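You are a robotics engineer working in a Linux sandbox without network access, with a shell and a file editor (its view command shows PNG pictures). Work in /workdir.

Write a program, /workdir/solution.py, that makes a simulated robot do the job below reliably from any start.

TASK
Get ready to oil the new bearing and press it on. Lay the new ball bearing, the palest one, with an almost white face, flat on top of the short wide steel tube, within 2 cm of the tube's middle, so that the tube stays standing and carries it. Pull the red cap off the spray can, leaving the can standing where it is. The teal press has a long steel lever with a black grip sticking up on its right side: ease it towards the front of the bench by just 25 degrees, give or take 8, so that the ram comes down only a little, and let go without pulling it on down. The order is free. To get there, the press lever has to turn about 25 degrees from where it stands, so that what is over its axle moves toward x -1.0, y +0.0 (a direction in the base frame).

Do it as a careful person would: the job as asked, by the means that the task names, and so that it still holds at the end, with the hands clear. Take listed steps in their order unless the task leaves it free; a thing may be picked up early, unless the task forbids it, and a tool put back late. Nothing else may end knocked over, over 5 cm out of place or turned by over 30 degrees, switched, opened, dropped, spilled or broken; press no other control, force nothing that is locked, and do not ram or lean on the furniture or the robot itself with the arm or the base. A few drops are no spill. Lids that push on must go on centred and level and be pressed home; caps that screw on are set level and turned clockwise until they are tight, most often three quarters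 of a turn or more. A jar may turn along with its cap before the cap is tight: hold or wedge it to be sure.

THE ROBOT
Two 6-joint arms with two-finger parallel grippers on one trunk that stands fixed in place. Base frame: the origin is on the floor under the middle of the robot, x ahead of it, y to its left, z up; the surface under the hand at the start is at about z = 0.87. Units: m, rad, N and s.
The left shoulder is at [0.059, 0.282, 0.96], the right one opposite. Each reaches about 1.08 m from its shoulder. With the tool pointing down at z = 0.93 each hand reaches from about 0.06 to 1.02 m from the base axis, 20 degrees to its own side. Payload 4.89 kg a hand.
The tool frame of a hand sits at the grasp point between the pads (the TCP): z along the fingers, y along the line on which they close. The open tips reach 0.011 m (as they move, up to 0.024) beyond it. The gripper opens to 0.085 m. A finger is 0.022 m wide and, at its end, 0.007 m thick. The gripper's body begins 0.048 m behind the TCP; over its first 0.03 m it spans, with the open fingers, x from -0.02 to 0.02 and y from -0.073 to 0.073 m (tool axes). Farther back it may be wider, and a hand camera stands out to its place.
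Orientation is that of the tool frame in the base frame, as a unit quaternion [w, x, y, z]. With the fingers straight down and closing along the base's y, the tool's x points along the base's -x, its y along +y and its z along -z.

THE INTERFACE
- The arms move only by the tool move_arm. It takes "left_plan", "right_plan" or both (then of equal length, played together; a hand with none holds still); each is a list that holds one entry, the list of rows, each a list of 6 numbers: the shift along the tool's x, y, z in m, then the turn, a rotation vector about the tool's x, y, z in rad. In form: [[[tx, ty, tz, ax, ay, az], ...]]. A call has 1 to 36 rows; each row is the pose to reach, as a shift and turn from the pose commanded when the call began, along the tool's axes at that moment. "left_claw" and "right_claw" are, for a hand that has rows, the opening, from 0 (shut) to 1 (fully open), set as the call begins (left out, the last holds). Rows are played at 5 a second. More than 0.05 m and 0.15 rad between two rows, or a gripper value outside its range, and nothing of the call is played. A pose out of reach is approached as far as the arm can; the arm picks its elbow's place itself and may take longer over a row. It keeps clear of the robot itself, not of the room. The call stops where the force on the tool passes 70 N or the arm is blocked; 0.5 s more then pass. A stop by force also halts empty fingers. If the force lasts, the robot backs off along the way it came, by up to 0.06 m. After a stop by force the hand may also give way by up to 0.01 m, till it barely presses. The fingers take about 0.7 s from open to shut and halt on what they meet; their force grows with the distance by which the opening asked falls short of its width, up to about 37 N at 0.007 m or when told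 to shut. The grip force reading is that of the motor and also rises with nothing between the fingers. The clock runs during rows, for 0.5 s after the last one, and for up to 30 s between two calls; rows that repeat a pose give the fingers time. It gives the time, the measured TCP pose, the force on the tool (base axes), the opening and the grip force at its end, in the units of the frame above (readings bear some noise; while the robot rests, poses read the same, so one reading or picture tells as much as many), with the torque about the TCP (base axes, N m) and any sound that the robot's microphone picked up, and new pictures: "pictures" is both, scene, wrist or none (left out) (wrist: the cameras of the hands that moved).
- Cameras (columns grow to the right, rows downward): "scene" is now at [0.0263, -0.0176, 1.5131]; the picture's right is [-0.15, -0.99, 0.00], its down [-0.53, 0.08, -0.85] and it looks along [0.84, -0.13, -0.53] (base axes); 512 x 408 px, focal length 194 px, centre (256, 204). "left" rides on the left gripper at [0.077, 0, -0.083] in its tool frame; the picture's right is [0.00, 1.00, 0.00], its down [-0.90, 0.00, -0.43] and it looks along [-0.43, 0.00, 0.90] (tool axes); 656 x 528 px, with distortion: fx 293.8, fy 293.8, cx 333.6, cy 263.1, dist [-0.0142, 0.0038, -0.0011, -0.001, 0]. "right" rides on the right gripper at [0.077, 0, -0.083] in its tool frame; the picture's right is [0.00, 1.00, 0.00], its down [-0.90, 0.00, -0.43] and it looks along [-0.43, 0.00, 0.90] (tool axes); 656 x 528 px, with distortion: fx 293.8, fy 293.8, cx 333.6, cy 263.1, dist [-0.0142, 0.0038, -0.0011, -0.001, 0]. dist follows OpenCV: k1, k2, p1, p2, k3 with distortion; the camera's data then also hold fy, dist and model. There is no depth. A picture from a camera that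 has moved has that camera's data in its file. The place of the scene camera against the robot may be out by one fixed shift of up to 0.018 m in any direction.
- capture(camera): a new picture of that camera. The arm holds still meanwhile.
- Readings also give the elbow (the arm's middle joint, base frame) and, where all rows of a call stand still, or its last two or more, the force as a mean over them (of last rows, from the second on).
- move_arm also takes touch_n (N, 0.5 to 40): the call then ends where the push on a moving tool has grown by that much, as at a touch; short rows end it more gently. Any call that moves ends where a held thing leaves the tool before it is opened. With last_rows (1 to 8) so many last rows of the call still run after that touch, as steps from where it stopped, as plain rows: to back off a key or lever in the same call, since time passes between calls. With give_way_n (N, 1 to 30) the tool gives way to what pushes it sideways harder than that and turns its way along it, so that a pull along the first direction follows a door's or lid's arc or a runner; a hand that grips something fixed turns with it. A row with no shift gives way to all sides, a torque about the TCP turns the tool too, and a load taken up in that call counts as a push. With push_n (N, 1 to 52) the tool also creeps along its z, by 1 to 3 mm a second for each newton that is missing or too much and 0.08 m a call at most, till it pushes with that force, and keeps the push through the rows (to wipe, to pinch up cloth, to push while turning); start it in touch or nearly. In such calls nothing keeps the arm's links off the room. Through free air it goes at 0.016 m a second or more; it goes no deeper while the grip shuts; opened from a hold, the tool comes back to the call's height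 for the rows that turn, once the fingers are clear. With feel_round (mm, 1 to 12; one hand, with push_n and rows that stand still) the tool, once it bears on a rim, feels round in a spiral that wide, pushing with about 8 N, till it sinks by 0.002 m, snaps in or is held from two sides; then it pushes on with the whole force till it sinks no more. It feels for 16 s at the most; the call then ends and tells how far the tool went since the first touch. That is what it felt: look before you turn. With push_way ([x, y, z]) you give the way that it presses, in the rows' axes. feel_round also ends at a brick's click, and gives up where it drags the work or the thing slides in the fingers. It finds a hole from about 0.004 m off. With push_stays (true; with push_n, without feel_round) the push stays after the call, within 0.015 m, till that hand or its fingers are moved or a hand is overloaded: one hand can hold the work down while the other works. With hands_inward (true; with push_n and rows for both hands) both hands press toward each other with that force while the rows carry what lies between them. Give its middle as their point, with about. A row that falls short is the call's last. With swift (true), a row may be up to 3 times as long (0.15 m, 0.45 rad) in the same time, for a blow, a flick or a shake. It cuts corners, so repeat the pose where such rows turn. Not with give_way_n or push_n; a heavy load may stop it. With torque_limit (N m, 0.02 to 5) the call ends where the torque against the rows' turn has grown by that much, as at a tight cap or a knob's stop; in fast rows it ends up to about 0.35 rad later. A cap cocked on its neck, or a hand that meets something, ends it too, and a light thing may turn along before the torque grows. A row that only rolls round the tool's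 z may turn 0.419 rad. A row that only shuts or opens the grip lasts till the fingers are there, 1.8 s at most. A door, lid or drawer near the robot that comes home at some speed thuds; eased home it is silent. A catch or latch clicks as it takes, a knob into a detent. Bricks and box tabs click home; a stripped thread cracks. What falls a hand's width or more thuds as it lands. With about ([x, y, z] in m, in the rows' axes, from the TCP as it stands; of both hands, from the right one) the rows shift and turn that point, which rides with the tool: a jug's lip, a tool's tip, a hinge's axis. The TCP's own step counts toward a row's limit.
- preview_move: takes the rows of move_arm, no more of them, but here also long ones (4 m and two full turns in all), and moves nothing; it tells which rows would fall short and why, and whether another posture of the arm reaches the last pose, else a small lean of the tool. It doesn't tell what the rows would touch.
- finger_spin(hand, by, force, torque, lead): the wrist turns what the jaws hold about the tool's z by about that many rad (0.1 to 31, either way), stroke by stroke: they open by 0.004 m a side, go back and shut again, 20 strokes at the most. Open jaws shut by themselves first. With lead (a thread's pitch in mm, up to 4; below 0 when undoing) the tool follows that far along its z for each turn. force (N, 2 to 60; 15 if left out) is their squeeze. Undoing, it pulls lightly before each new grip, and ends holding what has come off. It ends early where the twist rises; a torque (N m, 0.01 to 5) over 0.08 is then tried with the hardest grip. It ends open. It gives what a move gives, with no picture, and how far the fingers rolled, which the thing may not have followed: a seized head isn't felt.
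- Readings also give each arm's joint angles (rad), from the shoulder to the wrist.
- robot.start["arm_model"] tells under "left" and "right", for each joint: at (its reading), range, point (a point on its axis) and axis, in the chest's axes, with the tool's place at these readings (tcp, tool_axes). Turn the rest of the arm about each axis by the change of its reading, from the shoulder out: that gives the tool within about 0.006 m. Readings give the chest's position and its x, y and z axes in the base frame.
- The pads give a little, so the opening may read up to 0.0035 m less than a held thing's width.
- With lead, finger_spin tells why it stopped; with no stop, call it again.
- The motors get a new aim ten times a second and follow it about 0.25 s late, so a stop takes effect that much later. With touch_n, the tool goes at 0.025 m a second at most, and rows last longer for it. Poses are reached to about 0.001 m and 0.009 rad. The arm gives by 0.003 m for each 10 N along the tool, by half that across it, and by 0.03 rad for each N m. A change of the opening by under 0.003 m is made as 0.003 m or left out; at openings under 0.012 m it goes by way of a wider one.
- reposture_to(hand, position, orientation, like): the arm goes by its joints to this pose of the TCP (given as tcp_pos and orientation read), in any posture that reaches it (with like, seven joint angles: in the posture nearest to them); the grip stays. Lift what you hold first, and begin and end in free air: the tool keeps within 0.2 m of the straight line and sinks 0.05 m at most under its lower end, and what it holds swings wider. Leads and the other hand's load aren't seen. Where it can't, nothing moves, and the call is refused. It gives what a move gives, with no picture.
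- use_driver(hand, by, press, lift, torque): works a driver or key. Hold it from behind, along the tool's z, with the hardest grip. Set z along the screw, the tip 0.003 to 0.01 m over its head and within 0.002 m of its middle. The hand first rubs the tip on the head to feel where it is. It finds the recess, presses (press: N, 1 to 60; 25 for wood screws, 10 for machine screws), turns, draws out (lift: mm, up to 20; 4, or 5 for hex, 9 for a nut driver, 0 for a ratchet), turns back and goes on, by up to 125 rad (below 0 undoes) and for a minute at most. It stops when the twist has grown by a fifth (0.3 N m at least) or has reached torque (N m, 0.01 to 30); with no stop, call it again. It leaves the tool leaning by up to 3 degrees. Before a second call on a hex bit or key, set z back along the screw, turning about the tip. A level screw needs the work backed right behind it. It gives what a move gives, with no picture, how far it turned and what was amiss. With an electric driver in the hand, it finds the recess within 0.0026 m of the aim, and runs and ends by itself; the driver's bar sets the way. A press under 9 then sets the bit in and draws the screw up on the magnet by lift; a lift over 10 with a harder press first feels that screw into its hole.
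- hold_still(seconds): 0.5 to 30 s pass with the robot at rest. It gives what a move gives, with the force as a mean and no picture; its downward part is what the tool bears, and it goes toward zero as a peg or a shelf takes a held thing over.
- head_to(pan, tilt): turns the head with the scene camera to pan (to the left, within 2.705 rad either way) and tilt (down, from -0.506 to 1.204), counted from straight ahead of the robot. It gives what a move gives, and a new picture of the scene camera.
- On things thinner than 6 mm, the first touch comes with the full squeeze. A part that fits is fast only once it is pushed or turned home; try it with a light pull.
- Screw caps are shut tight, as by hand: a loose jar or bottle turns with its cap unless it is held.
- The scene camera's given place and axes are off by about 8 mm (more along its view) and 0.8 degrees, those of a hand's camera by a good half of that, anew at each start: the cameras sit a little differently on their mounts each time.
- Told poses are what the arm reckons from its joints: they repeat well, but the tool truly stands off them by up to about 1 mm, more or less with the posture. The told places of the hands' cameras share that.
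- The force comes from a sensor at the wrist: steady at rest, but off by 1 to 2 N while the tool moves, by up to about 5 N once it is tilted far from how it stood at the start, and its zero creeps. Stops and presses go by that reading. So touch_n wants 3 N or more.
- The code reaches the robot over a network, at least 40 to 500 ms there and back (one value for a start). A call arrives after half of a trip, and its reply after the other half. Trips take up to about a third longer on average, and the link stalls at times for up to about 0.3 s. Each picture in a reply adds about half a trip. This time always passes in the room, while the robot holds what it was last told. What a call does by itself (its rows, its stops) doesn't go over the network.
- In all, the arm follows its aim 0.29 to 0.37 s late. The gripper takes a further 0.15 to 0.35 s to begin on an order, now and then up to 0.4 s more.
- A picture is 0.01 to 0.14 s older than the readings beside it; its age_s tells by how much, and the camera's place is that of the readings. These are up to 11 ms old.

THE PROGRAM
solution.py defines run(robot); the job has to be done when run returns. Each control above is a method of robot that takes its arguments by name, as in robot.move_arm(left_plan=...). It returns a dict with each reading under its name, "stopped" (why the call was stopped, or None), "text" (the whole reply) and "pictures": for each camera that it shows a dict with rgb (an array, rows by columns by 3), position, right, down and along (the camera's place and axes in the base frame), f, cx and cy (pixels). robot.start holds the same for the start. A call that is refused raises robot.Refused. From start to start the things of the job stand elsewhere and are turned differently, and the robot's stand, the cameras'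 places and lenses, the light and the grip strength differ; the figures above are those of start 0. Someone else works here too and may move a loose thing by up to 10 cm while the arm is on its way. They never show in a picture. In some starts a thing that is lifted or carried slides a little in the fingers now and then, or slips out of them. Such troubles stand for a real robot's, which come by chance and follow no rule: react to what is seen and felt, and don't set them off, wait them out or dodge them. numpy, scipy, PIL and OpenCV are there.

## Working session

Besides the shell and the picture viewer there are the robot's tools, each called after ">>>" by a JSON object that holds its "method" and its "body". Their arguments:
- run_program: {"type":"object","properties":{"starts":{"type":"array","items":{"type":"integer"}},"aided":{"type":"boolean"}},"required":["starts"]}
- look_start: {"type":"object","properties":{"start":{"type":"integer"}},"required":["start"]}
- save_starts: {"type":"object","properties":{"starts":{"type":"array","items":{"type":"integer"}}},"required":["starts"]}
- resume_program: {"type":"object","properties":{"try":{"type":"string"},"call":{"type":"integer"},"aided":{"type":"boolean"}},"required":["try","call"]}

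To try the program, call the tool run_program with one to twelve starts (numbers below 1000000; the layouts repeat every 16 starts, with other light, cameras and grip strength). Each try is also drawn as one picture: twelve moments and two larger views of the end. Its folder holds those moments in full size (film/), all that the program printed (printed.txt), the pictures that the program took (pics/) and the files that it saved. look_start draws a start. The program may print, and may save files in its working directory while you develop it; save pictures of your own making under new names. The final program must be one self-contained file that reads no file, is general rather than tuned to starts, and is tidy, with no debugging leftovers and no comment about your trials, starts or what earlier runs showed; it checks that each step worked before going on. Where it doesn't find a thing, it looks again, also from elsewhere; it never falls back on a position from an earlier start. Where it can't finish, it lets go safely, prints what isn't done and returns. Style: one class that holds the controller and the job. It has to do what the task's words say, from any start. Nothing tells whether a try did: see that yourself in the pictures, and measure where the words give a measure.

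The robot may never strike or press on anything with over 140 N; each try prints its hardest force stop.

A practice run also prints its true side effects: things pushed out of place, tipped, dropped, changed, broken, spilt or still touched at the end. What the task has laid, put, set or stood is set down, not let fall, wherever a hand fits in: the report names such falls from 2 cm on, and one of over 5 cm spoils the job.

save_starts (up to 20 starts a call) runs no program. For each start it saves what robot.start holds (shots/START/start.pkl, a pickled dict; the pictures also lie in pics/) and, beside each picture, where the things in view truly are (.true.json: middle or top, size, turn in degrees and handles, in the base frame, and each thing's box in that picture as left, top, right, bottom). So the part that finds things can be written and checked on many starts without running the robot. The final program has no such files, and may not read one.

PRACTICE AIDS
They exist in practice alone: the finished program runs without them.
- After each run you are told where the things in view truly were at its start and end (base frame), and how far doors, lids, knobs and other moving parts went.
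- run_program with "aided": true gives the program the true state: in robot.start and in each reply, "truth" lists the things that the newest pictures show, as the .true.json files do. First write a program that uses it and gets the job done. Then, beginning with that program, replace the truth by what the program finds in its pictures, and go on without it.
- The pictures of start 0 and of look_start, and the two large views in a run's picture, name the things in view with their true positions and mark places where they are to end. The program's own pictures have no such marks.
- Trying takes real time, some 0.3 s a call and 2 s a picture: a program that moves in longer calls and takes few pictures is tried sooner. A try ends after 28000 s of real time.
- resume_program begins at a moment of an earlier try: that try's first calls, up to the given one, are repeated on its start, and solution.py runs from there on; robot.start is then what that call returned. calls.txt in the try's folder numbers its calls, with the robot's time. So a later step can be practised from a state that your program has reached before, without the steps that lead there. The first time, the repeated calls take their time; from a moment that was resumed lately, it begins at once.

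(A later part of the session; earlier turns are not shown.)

```bash
cd /workdir && sed -n 1,520p solution.py
```

```text
"""Pulls the cap off the spray can, eases the press lever and lays the new bearing on the wide tube.

A pose of a hand is written as a spot: x, y, z of the TCP, then yaw and tilt in degrees. At tilt 0 the
fingers point straight down; tilt tips them toward the direction yaw, with the camera behind and below them.
"""
from functools import partial
from types import SimpleNamespace

import cv2
import numpy as np
from scipy.optimize import least_squares
from scipy.sparse.csgraph import dijkstra
from scipy.spatial import KDTree
from scipy.spatial.transform import Rotation

HANDS = ("left", "right")
UP = np.array([0.0, 0.0, 1.0])
ATTEMPTS = 5

# The hand, in its tool frame (m).
FULL_GAP = 0.085
CAMERA = np.array([0.077, 0.0, -0.083])
SIGHT = np.array([-0.33, 0.0, 0.944])  # a line of sight that passes well clear of the fingers
HAND_BALLS = (  # x, y, z and radius of balls that cover the hand behind its fingers
    (0, 0.054, -0.048, 0.025), (0, -0.054, -0.048, 0.025), (0, 0.054, -0.078, 0.025), (0, -0.054, -0.078, 0.025),
    (0, 0.018, -0.072, 0.028), (0, -0.018, -0.072, 0.028), (0.082, 0, -0.1, 0.025), (0.05, 0, -0.1, 0.02),
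    (-0.04, 0, -0.1, 0.023), (0, 0, -0.125, 0.042), (0, 0, -0.17, 0.042), (0, 0, -0.22, 0.042), (0, 0, -0.27, 0.042))
LEFT_SHOULDER = (0.059, 0.282)
YAWS, WRIST_TURN = range(-165, 166, 15), 155  # the yaws to choose from, and how far a wrist may turn from its arm
PICK_GAP, PICK_REACH = 0.055, 0.021  # opening for the bearing, and how far the tips then reach past the TCP
SHUT_REACH = 0.024  # how far the shut tips reach past the TCP
HOLD_DEPTH = 0.0135  # how far past the TCP the top of the held bearing lies

# Where the hands wait and begin to look, and the slants (yaw, tilt) from which they look at a place.
PARKED = {"left": (0.42, 0.5, 1.22, 0, 0), "right": (0.42, -0.52, 1.22, 0, 0)}
AREA = {"left": (0.62, 0.36), "right": (0.52, -0.04)}
FRONT = (0.48, 0.0)  # the middle of the open front part of the bench
SLANTS = ((55, 8), (0, -22), (-55, 8))
OVERHEAD = 0.25  # height of the TCP over the bench at which the hand clears all loose things

# Sizes of the parts (m).
CLOTH = 0.007
BEARING_RADIUS, BEARING_HEIGHT = 0.0175, 0.011
TUBE_RADIUS, TUBE_HEIGHT = 0.017, 0.04
CAN_RADIUS, CAN_HEIGHT, CAP_HEIGHT, NOZZLE_HEIGHT = 0.033, 0.176, 0.046, 0.163
GRIP_RADIUS, GRIP_LENGTH, GRIP_HEIGHT, LEVER_LENGTH = 0.013, 0.11, 0.63, 0.255
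LEVER_TURN = np.radians(25)

# Round things seen from above: their shade at some radii (mm) in one layer of the picture, the
# height of a side wall that looks like the top (m), and the least score that counts as a find.
BEARING = SimpleNamespace(layer="blue", radii=(6.5, 8.5, 10, 11, 14, 15, 16.3, 17.5, 19),
                          shades=(0.3, 1, 0.75, 0.9, 0.9, 0.63, 0.88, 0.58, 0.45), wall=0, least=0.63)
TUBE = SimpleNamespace(layer="blue", radii=(12.7, 14.5, 16.2, 17.8, 21), shades=(0, 1, 1, 0.6, 0.6), wall=0, least=0.7)
CAP = SimpleNamespace(layer="red", radii=(30, 35, 43), shades=(1, 0, 0), wall=CAP_HEIGHT, least=0.7)


class BenchJob:
    """The controller of both arms and their cameras, and the three steps of the job."""

    def __init__(self, robot):
        self.robot = robot
        self.reading = robot.start
        self.carrying = dict.fromkeys(HANDS, False)
        self.mount = {hand: np.zeros(6) for hand in HANDS}  # shift and turn of each camera from its told place
        self.views = {hand: [self.view(hand, robot.start["pictures"][hand])] for hand in HANDS}
        self.bench = 0.87
        self.can = self.tube = self.loose_cap = None  # the middles of their tops, as last seen
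        self.cap_pulled = False
        self.axle = self.lever_goal = self.grip = None
        self.bearing_lead = np.array(AREA["left"])  # where the new bearing is to be looked for
        self.old_bearings = []
        self.failed_yaws = []  # of the tries to pick the bearing up from where it lies
        self.before_pick = None  # the views and the chart of the bench as it was, and where the bearing lay

    # ------------------------------------------------------------------ arms

    def pose(self, hand):
        w, x, y, z = self.reading[hand + "_orientation"]
        return np.array(self.reading[hand + "_tcp_pos"]), Rotation.from_quat([x, y, z, w]).as_matrix()

    def place(self, hand):
        """The spot at which a hand is."""
        position, axes = self.pose(hand)
        yaw = np.arctan2(-axes[0, 1], axes[1, 1])
        tilt = np.arctan2(axes[:2, 2] @ (np.cos(yaw), np.sin(yaw)), -axes[2, 2])
        return np.r_[position, np.degrees([yaw, tilt])]

    def gap(self, hand):
        return self.reading[hand + "_finger_gap"]

    def force(self, hand):
        return np.array(self.reading[hand + "_ft_force"])

    @staticmethod
    def axes(spots):
        """The tool's axes, as columns, at one or many spots."""
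        yaw, tilt = np.moveaxis(np.radians(np.asarray(spots)[..., -2:]), -1, 0)
        side = np.stack([-np.sin(yaw), np.cos(yaw), 0 * yaw], -1)
        along = np.stack([np.cos(yaw) * np.sin(tilt), np.sin(yaw) * np.sin(tilt), -np.cos(tilt)], -1)
        return np.stack([np.cross(side, along), side, along], -1)

    @staticmethod
    def shifted(spot, shift):
        return spot + np.r_[shift, 0, 0]

    def aimed(self, target, yaw, tilt, distance):
        """The spot from which a hand's camera sees a target at that distance."""
        return np.r_[target - self.axes((yaw, tilt)) @ (CAMERA + distance * SIGHT), yaw, tilt]

    @staticmethod
    def path(corners, step):
        """Spots along straight lines from the first corner through the others, one for each row."""
        spots = []
        for start, end in zip(corners, corners[1:]):
            change = np.subtract(end, start)
            rows = int(max(np.linalg.norm(change[:3]) / step, np.hypot(*change[3:]) / 7)) + 1
            spots.extend(start + change * row / rows for row in range(1, rows + 1))
        return np.array(spots)

    @staticmethod
    def evened(corners, step):
        """Spots at even distances of at most a step along a winding way, without its first."""
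        run = np.r_[0, np.linalg.norm(np.diff(corners, axis=0)[:, :3], axis=1).cumsum()]
        ticks = np.linspace(0, run[-1], int(run[-1] / step) + 2)[1:]
        return np.transpose([np.interp(ticks, run, values) for values in np.transpose(corners)])

    def move(self, ways, step=0.04, settle=2, slack=0.015, **options):
        """Takes hands through lists of spots. True if a touch that was asked for ended the move."""
        paths = {hand: self.path([self.place(hand), *spots], step) for hand, spots in ways.items()}
        count = max(map(len, paths.values())) + settle
        for first in range(0, count, 36):
            plans = {}
            for hand, path in paths.items():
                position, axes = self.pose(hand)
                spots = path[np.minimum(np.arange(first, min(first + 36, count)), len(path) - 1)]
                turns = Rotation.from_matrix(axes.T @ self.axes(spots)).as_rotvec()
                plans[hand + "_plan"] = [np.c_[(spots[:, :3] - position) @ axes, turns].tolist()]
            self.reading = self.robot.move_arm(**plans, **options)
            stopped = self.reading["stopped"] or ""
            for hand in paths:
                if self.carrying[hand] and ("left the tool" in stopped or self.gap(hand) < 0.004):
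                    self.carrying[hand] = False
                    raise RuntimeError(f"what the {hand} hand carried has slipped out")
            if stopped and "touch_n" in options:
                return True
            if stopped:
                raise RuntimeError(f"the arm was stopped: {stopped}")
        for hand, path in paths.items():
            miss = self.place(hand) - path[-1]
            if np.linalg.norm(miss[:3]) + 0.15 * np.radians(np.hypot(*miss[3:])) > slack:
                raise RuntimeError(f"the {hand} hand does not get to {path[-1].round(2).tolist()}")
        return False

    def go(self, hand, *spots, **options):
        return self.move({hand: spots}, **options)

    def feel(self, hand, spot, newtons):
        """Goes slowly toward a spot; True if the hand touched something on the way."""
        return self.go(hand, spot, step=0.003, settle=0, touch_n=newtons)

    def fingers(self, hand, gap):
        """Opens or shuts a hand where it is."""
        self.reading = self.robot.move_arm(**{hand + "_plan": [[[0.0] * 6]], hand + "_claw": min(gap / FULL_GAP, 1.0)})

    def grasp(self, hand, width, name):
        self.fingers(hand, 0)
        if abs(self.gap(hand) - width) > 0.005:
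            raise RuntimeError(f"the fingers missed the {name}: their gap is {self.gap(hand):.3f} m")

    def release(self, hand):
        self.carrying[hand] = False
        self.fingers(hand, self.gap(hand) + 0.019)

    def set_down(self, hand):
        """Lowers what a hand carries until it rests on something, and lets go."""
        spot = self.place(hand)
        spot[2] = self.bench + 0.012
        self.feel(hand, spot, 3)
        self.release(hand)

    def withdraw(self, hand):
        """Lets go safely, backs out along the fingers, rises and parks the hand."""
        if self.carrying[hand]:
            self.set_down(hand)
        elif self.reading[hand + "_grip_force"] > 5 and self.gap(hand) > 0.004:
            self.release(hand)
        spot = self.place(hand)
        way = []
        if spot[2] < self.bench + OVERHEAD or spot[4] > 80:
            back = self.shifted(spot, -0.12 * self.axes(spot)[:, 2])
            way = [back, self.shifted(back, UP * max(self.bench + OVERHEAD + 0.03 - back[2], 0))]
        if np.abs(spot - PARKED[hand]).max() > 1 or np.linalg.norm(spot[:3] - PARKED[hand][:3]) > 0.02:
            self.go(hand, *way, PARKED[hand], settle=0)
        if self.gap(hand) < FULL_GAP - 0.003:
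            self.fingers(hand, FULL_GAP)

    @staticmethod
    def overturned(spots):
        """Whether the left wrist would have to turn too far somewhere along a path."""
        heading = np.degrees(np.arctan2(spots[..., 1] - LEFT_SHOULDER[1], spots[..., 0] - LEFT_SHOULDER[0]))
        return (np.abs(spots[..., 3] - heading) > WRIST_TURN).any(-1)

    def balls(self, spots, gap, load=0.0):
        """Centres and radii of balls that cover a hand at some spots, with a load of that radius."""
        tips = [(0, side * (gap / 2 + 0.006), z, 0.013) for side in (1, -1) for z in (0.011, -0.012)]
        balls = np.array([*HAND_BALLS, *tips, (0, 0, 0.01, load)])
        return spots[..., None, :3] + balls[:, :3] @ np.swapaxes(self.axes(spots), -1, -2), balls[:, 3]

    def clearance(self, spots, posts, gap, load=0.0):
        """The least distance of a hand along a path from upright posts (x, y, top, radius)."""
        centres, radii = self.balls(spots, gap, load)
        least = np.full(spots.shape[:-2], 1.0)
        for x, y, top, radius in posts:
            beside, above = np.hypot(centres[..., 0] - x, centres[..., 1] - y) - radius, centres[..., 2] - top
            distance = np.where(above > 0, np.hypot(np.maximum(beside, 0), above), beside) - radii
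            least = np.minimum(least, distance.min((-2, -1)))
        return least

    # ------------------------------------------------------------------ cameras

    def view(self, hand, picture):
        """A picture of a hand's camera with all that is needed to measure in it."""
        r, g, b = np.float32(picture["rgb"]).transpose(2, 0, 1)
        redness = np.minimum(r - 2 * g + b, r - g) / (r + g + b + 30)
        return self.mounted(SimpleNamespace(
            hand=hand, tool=self.pose(hand), spot=self.place(hand), gap=self.gap(hand), rgb=np.float32(picture["rgb"]),
            layers={"blue": np.sqrt(b + 4), "red": 60 * np.clip(redness, 0.04, 0.16)},
            f=picture["f"], middle=np.array([picture["cx"], picture["cy"]]),
            dist=np.array(picture.get("dist", np.zeros(5)), float), told_at=np.array(picture["position"], float),
            told_axes=np.array([picture[axis] for axis in ("right", "down", "along")], float)))

    def look(self, hand):
        return self.view(hand, self.robot.capture(camera=hand)["pictures"][hand])

    def look_from(self, hand, spots):
        """Views from some spots, or from as near to them as the arm gets."""
        views = []
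        for spot in spots:
            self.go(hand, spot, slack=np.inf)
            views.append(self.look(hand))
        return views

    def search(self, hand, centre, z):
        """Yields a growing set of views from several sides: of centre first, then of places round it."""
        self.views[hand] = []
        for shift in ((0, 0), (0.06, 0.14), (0.06, -0.14), (-0.12, 0.1), (-0.12, -0.1)):
            target = np.r_[np.clip(np.add(centre[:2], shift), (0.3, -0.2), (0.7, 0.55)), z]
            self.views[hand] += self.look_from(hand, [self.aimed(target, *slant, 0.36) for slant in SLANTS])
            yield self.views[hand], target

    def mounted(self, view):
        """Sets the camera's true place in a view and marks the pixels that its own hand leaves free."""
        error = self.mount[view.hand]
        view.at = view.told_at + error[:3] @ view.told_axes
        view.axes = Rotation.from_rotvec(error[3:]).as_matrix() @ view.told_axes
        view.free = np.ones(view.rgb.shape[:2], np.uint8)
        pad = view.gap / 2
        slices = ((0.013, pad - 0.002, pad + 0.016, 0.026), (0.022, pad - 0.006, pad + 0.04, -0.03),
                  (0.022, 0.01, 0.08, -0.07))  # through a finger: half width, inner and outer y, z
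        for side in (1, -1):
            self.hide(view, [(a * x, side * y, z) for x, *ys, z in slices for y in ys for a in (1, -1)])
        self.hide(view, [(x, y, z) for x in (-0.024, 0.024) for y in (-0.05, 0.05) for z in (-0.046, -0.07)])
        return view

    def hide(self, view, corners):
        """Marks the pixels behind a solid with these corners (tool frame) as not free."""
        position, axes = view.tool
        outline = self.project(view, position + np.array(corners) @ axes.T)
        cv2.fillConvexPoly(view.free, cv2.convexHull(outline.astype(np.int32)), 0)

    @staticmethod
    def project(view, points):
        """Pixels of points; those far outside the field of view land far outside the picture."""
        local = (points - view.at) @ view.axes.T
        depth = np.maximum(local[..., 2], 1e-4)
        x, y = np.clip(local[..., 0] / depth, -5, 5), np.clip(local[..., 1] / depth, -5, 5)
        k1, k2, p1, p2, _ = view.dist
        r2 = np.minimum(x * x + y * y, 4)
        gain = 1 + k1 * r2 + k2 * r2 * r2
        bent = np.stack([x * gain + 2 * p1 * x * y + p2 * (r2 + 2 * x * x),
                         y * gain + 2 * p2 * x * y + p1 * (r2 + 2 * y * y)], -1)
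        return view.f * bent + view.middle

    @staticmethod
    def rays(view, pixels):
        plane = cv2.undistortPoints(((np.reshape(pixels, (-1, 1, 2)) - view.middle) / view.f), np.eye(3), view.dist)
        rays = np.c_[plane[:, 0], np.ones(len(plane))] @ view.axes
        return rays / np.linalg.norm(rays, axis=1, keepdims=True)

    @staticmethod
    def meet(origins, rays):
        """The point nearest to all rays, and its greatest distance from one of them."""
        across = [np.eye(3) - np.outer(ray, ray) / (ray @ ray) for ray in rays]
        point = np.linalg.lstsq(sum(across), sum(a @ o for a, o in zip(across, origins)), rcond=None)[0]
        return point, max(np.linalg.norm(a @ (point - o)) for a, o in zip(across, origins))

    @staticmethod
    def grid(centre, half, z, step):
        ticks = np.arange(-round(half / step), round(half / step) + 1) * step
        return np.stack(np.broadcast_arrays(centre[0] + ticks[:, None], centre[1] + ticks[None, :], z), -1)

    def sample(self, view, points, image=None):
        """What a view (or an image made from it) shows at a 2-D array of points, and which of them it sees."""
        pixels = self.project(view, points).astype(np.float32)
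        values = cv2.remap(np.float32(view.rgb if image is None else image), pixels, None, cv2.INTER_LINEAR)
        return values, cv2.remap(view.free, pixels, None, cv2.INTER_NEAREST) > 0

    @staticmethod
    def summit(scores, i, j):
        """The peak of a score map at cell i, j to a fraction of a cell."""
        def shift(before, here, after):
            return np.clip((after - before) / max(2 * (2 * here - before - after), 1e-9), -0.5, 0.5)
        if not (0 < i < len(scores) - 1 and 0 < j < scores.shape[1] - 1):
            return np.array([i, j], float)
        return np.array([i + shift(*scores[i - 1:i + 2, j]), j + shift(*scores[i, j - 1:j + 2])])

    def shared_spots(self, views, centre):
        """Spots of the bench that two views both show: the views' numbers and the spot as each places it."""
        step, patch, reach = 0.0012, 10, 14
        points = self.grid(centre, 0.3, self.bench + CLOTH, step)
        plans = []
        for view in views:
            colour, seen = self.sample(view, points)
            grey = cv2.GaussianBlur(colour.mean(2), (0, 0), 1)
            grain = grey - cv2.GaussianBlur(grey, (0, 0), 8)
            grain /= np.sqrt(cv2.GaussianBlur(grain * grain, (0, 0), 12)) + 3
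            inner = cv2.erode(np.uint8(seen), np.ones((25, 25), np.uint8))
            inner[:patch + reach] = inner[-patch - reach:] = inner[:, :patch + reach] = inner[:, -patch - reach:] = 0
            plans.append((grain, inner))
        spots = []
        for a, (grain, inner) in enumerate(plans):
            for b, (other, other_inner) in enumerate(plans[:a]):
                corners = cv2.goodFeaturesToTrack(grain, 300, 0.1, 10, mask=inner & other_inner, blockSize=9)
                for j, i in [] if corners is None else corners[:, 0].astype(int):
                    wide = patch + reach
                    scores = cv2.matchTemplate(other[i - wide:i + wide + 1, j - wide:j + wide + 1],
                                               grain[i - patch:i + patch + 1, j - patch:j + patch + 1],
                                               cv2.TM_CCOEFF_NORMED)
                    _, best, _, (n, m) = cv2.minMaxLoc(scores)
                    shift = self.summit(scores, m, n) - reach
                    scores[max(m - 3, 0):m + 4, max(n - 3, 0):n + 4] = 0
                    if best > max(0.7, scores.max() + 0.15) and np.abs(shift).max() < reach:
                        spots.append((a, b, points[i, j], points[i, j] + step * np.r_[shift, 0]))
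        return spots

    def calibrate(self, views, centre):
        """Finds how a hand's camera sits on its mount; gives the height of the cloth that it saw."""
        spots = self.shared_spots(views, centre)
        if len(spots) < 60:
            raise RuntimeError("too little of the bench is seen to set up the cameras")
        first, second, here, there = map(np.array, zip(*spots))
        told_at, told_axes = np.array([v.told_at for v in views]), np.array([v.told_axes for v in views])

        def in_camera(numbers, points):
            local = np.array([views[n].axes @ (point - views[n].at) for n, point in zip(numbers, points)])
            return local / np.linalg.norm(local, axis=1, keepdims=True)
        local_a, local_b = in_camera(first, here), in_camera(second, there)

        def rays(error):
            at, axes = told_at + error[:3] @ told_axes, Rotation.from_rotvec(error[3:]).as_matrix() @ told_axes
            a, b = np.einsum("ni,nij->nj", local_a, axes[first]), np.einsum("ni,nij->nj", local_b, axes[second])
            return at[first], at[second] - at[first], a, b, np.cross(a, b)

        def misses(error):
            _, base, _, _, normal = rays(error)
            gaps = (base * normal).sum(1) / np.linalg.norm(normal, axis=1)
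            return np.r_[gaps / 0.0004, error[:3] / 0.00125, error[3:] / 0.002]

        error = np.zeros(6)
        for loss in ("soft_l1", "cauchy"):
            error = least_squares(misses, error, loss=loss, x_scale=0.005).x
        self.mount[views[0].hand] = error
        for view in views:
            self.mounted(view)
        origin, base, a, b, normal = rays(error)
        return np.median(origin[:, 2] + a[:, 2] * (np.cross(base, b) * normal).sum(1) / (normal * normal).sum(1))

    # ------------------------------------------------------------------ finding round things

    def ring_scores(self, view, points, pattern, wall=0):
        """How well a round pattern fits about each point of a level grid; NaN where it is hidden."""
        step = points[1, 0, 0] - points[0, 0, 0]
        lean = view.at - points.mean((0, 1))
        shrinks = lean[2] / (lean[2] + np.linspace(0, wall, 8))
        half = pattern.radii[-1] / 1000 + np.hypot(*lean[:2]) * (1 - shrinks[-1])
        offsets = self.grid((0, 0), half, 0, step)[..., :2]
        radius = 1000 * np.min([np.linalg.norm(offsets - lean[:2] * (1 - s), axis=2) / s for s in shrinks], 0)
        disc = np.float32(radius <= pattern.radii[-1])
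        model = np.float32(np.interp(radius, pattern.radii, pattern.shades)) * disc
        shade, seen = self.sample(view, points, view.layers[pattern.layer])
        seen = np.float32(seen)

        def total(image, kernel):
            return cv2.filter2D(image, -1, kernel / disc.sum(), borderType=cv2.BORDER_CONSTANT)
        share = np.maximum(total(seen, disc), 1e-3)
        mean, model_mean = total(shade * seen, disc) / share, total(seen, model) / share
        spread = total(shade * shade * seen, disc) / share - mean ** 2
        model_spread = total(seen, model * model) / share - model_mean ** 2
        joint = total(shade * seen, model) / share - mean * model_mean
        scores = joint / np.sqrt((np.maximum(spread, 0) + 0.2) * np.maximum(model_spread, 1e-3))
        return np.where(share > 0.75, scores, np.nan)

    def ring_near(self, view, guess, pattern, reach):
        """The best fit of a round pattern within reach of a guess and at its height: score and centre."""
        step = pattern.radii[-1] / 40000
        points = self.grid(guess, reach + pattern.radii[-1] / 1000 + pattern.wall + step, guess[2], step)
        scores = np.nan_to_num(self.ring_scores(view, points, pattern, pattern.wall), nan=-1)
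        near = np.linalg.norm(points - guess, axis=2) <= reach
        cell = np.unravel_index(np.where(near, scores, -2).argmax(), scores.shape)
        return scores[cell], points[0, 0] + step * np.r_[self.summit(scores, *cell), 0]

    def circles_near(self, view, guess, radius, reach):
        """The point near a guess round which a level face's edges run best, whatever the light: score and point."""
        step = radius / 40
        points = self.grid(guess, reach + radius, guess[2], step)
        shade, seen = self.sample(view, points, view.layers["blue"])
        along_x, along_y = np.gradient(cv2.GaussianBlur(shade, (0, 0), 0.8))
        strength, way = np.hypot(along_x, along_y) * seen, 2 * np.arctan2(along_y, along_x)
        offsets = self.grid((0, 0), radius, 0, step) @ (1, 1j, 0)
        face = (np.abs(offsets) > 0.4 * radius) & (np.abs(offsets) <= radius)

        def total(image, kernel):
            return cv2.matchTemplate(np.float32(image * strength), np.float32(kernel * face), cv2.TM_CCORR)
        outward = 2 * np.angle(offsets)
        scores = total(np.cos(way), np.cos(outward)) + total(np.sin(way), np.sin(outward))
        scores /= np.maximum(total(1, 1), 0.1 * face.sum())
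        i, j = np.unravel_index(scores.argmax(), scores.shape)
        return scores[i, j], points[i + len(face) // 2, j + len(face) // 2]

    def rings(self, views, centre, half, z, pattern):
        """Round things with their tops near height z that two or more views agree on, the best first."""
        step = pattern.radii[-1] / 20000
        points = self.grid(centre, half, z, step)
        maps = [self.ring_scores(view, points, pattern) for view in views]
        slack = np.ones((7, 7), np.uint8)
        votes = np.sort([cv2.dilate(np.nan_to_num(scores), slack) for scores in maps], 0)[-3:].mean(0)
        votes = cv2.GaussianBlur(votes, (0, 0), 1.5)
        found = []
        for _ in range(6):
            i, j = np.unravel_index(votes.argmax(), votes.shape)
            cv2.circle(votes, (int(j), int(i)), 25, -1, -1)
            fits = [(*self.ring_near(view, points[i, j], pattern, 7 * step), view.at) for view in views]
            fits = sorted((fit for fit in fits if fit[0] > pattern.least - 0.15), key=lambda fit: -fit[0])[:3]
            if len(fits) < 2:
                continue
            top, miss = self.meet([at for _, _, at in fits], [spot - at for _, spot, at in fits])
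            score = np.mean([fit[0] for fit in fits[:2]])
            if score > pattern.least and miss < 3 * step and abs(top[2] - z) < 0.012:
                found.append(SimpleNamespace(top=top, score=score))
        return sorted(found, key=lambda ring: -ring.score)

    def redness(self, views, spot):
        """The share of the views of a spot that show it red; NaN if none shows it."""
        samples = [self.sample(view, self.grid(spot, 0.008, spot[2], 0.002), view.layers["red"]) for view in views]
        votes = [np.median(values) > 6 for values, seen in samples if seen.all()]
        return np.mean(votes) if votes else np.nan

    def paleness(self, views, top):
        """The logarithm of the brightness of a bearing's face in each view; NaN where it is hidden."""
        turn = np.linspace(0, 2 * np.pi, 72, endpoint=False)
        face = np.linspace(0.0115, 0.014, 5)[:, None, None] * np.stack([np.cos(turn), np.sin(turn), 0 * turn], -1)
        shades = []
        for view in views:
            score, centre = self.ring_near(view, top, BEARING, 0.003)
            colour, seen = self.sample(view, centre + face)
            shades.append(np.log(colour.mean() + 1) if seen.all() and score > 0.35 else np.nan)
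        return np.array(shades)

    def change(self, before, after, points):
        """How far two views from one spot differ at a grid of points, from 0 to 1, shadows aside; NaN if hidden."""
        def blurred(image, width):
            return cv2.GaussianBlur(image, (0, 0), width)
        (old, seen), (new, seen_again) = self.sample(before, points), self.sample(after, points)
        old, new = (np.log(blurred(colour, 0.5) + 20) for colour in (old, new))
        old, new = old - blurred(old, 2), new - blurred(new, 2)
        share = blurred(((new - old) ** 2).mean(2), 1) / (blurred((new ** 2 + old ** 2).mean(2), 1) + 0.002)
        seen = cv2.erode(np.uint8(seen & seen_again & ~self.behind_can(after, points)), np.ones((7, 7), np.uint8))
        return np.where(seen, share.clip(0, 1), np.nan)

    def standing_bearing(self, before, views):
        """Where a bearing on its rim has newly appeared, and which way it would roll (degrees); or None."""
        points = before.chart.points + (BEARING_RADIUS - CLOTH / 2) * UP
        changes = np.array([self.change(*pair, points) for pair in zip(before.views, views)])
        solid = np.where(np.isfinite(changes).sum(0) > 1, np.nan_to_num(changes, nan=1).min(0), 0)
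        was_open = self.room(before.chart, before.chart.low)(points) > 0.005
        solid = cv2.GaussianBlur(solid, (0, 0), 3) * was_open * (np.linalg.norm(points - before.top, axis=2) > 0.03)
        if solid.max() < 0.33:
            return None
        guess, step = points[np.unravel_index(solid.argmax(), solid.shape)], points[1, 0, 0] - points[0, 0, 0]
        wheel = np.array([(BEARING_RADIUS * np.cos(turn), face * BEARING_HEIGHT / 2, BEARING_RADIUS * np.sin(turn))
                          for turn in np.linspace(0, 2 * np.pi, 24) for face in (1, -1)])
        headings = range(0, 180, 15)
        fits = np.zeros((len(headings), *solid.shape))
        for fit, heading in zip(fits, headings):
            corners = wheel @ self.axes((heading, 0)).T
            for view, change in zip(views, changes):
                eye = view.at - guess
                on_grid = eye + (corners - eye) * eye[2] / (eye[2] - corners[:, 2:])
                outline = cv2.convexHull(np.int32(on_grid[:, 1::-1] / step + 40.5))
                fit += cv2.filter2D(np.nan_to_num(change - 0.5), -1, cv2.fillConvexPoly(np.zeros((81, 81)), outline, 1))
        best, i, j = np.unravel_index((fits * (np.linalg.norm(points - guess, axis=2) < 0.012)).argmax(), fits.shape)
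        return points[i, j], headings[best]
    # ------------------------------------------------------------------ finding the press and its lever

    def teal_column(self, views):
        """Where on the bench a tall teal thing stands, or None."""
        floor = self.grid((0.7, 0), 0.7, 0, 0.01)
        levels = self.bench + np.arange(0.02, 0.46, 0.02)
        teal, shown = np.zeros((2, len(levels), *floor.shape[:2]))
        for view in views:
            colour = cv2.GaussianBlur(view.rgb, (0, 0), 1)
            pale = colour[(colour.min(2) > 0.55 * colour.max(2)) & (colour.mean(2) > 60)]
            if len(pale):
                colour /= np.median(pale / pale.mean(1, keepdims=True), 0)
            r, g, b = colour.transpose(2, 0, 1)
            paint = (g - r > 0.15 * g + 2) & (np.abs(b - g) < 0.8 * (g - r))
            for level, z in enumerate(levels):
                value, seen = self.sample(view, floor + z * UP, paint)
                teal[level] += value * seen
                shown[level] += seen
```

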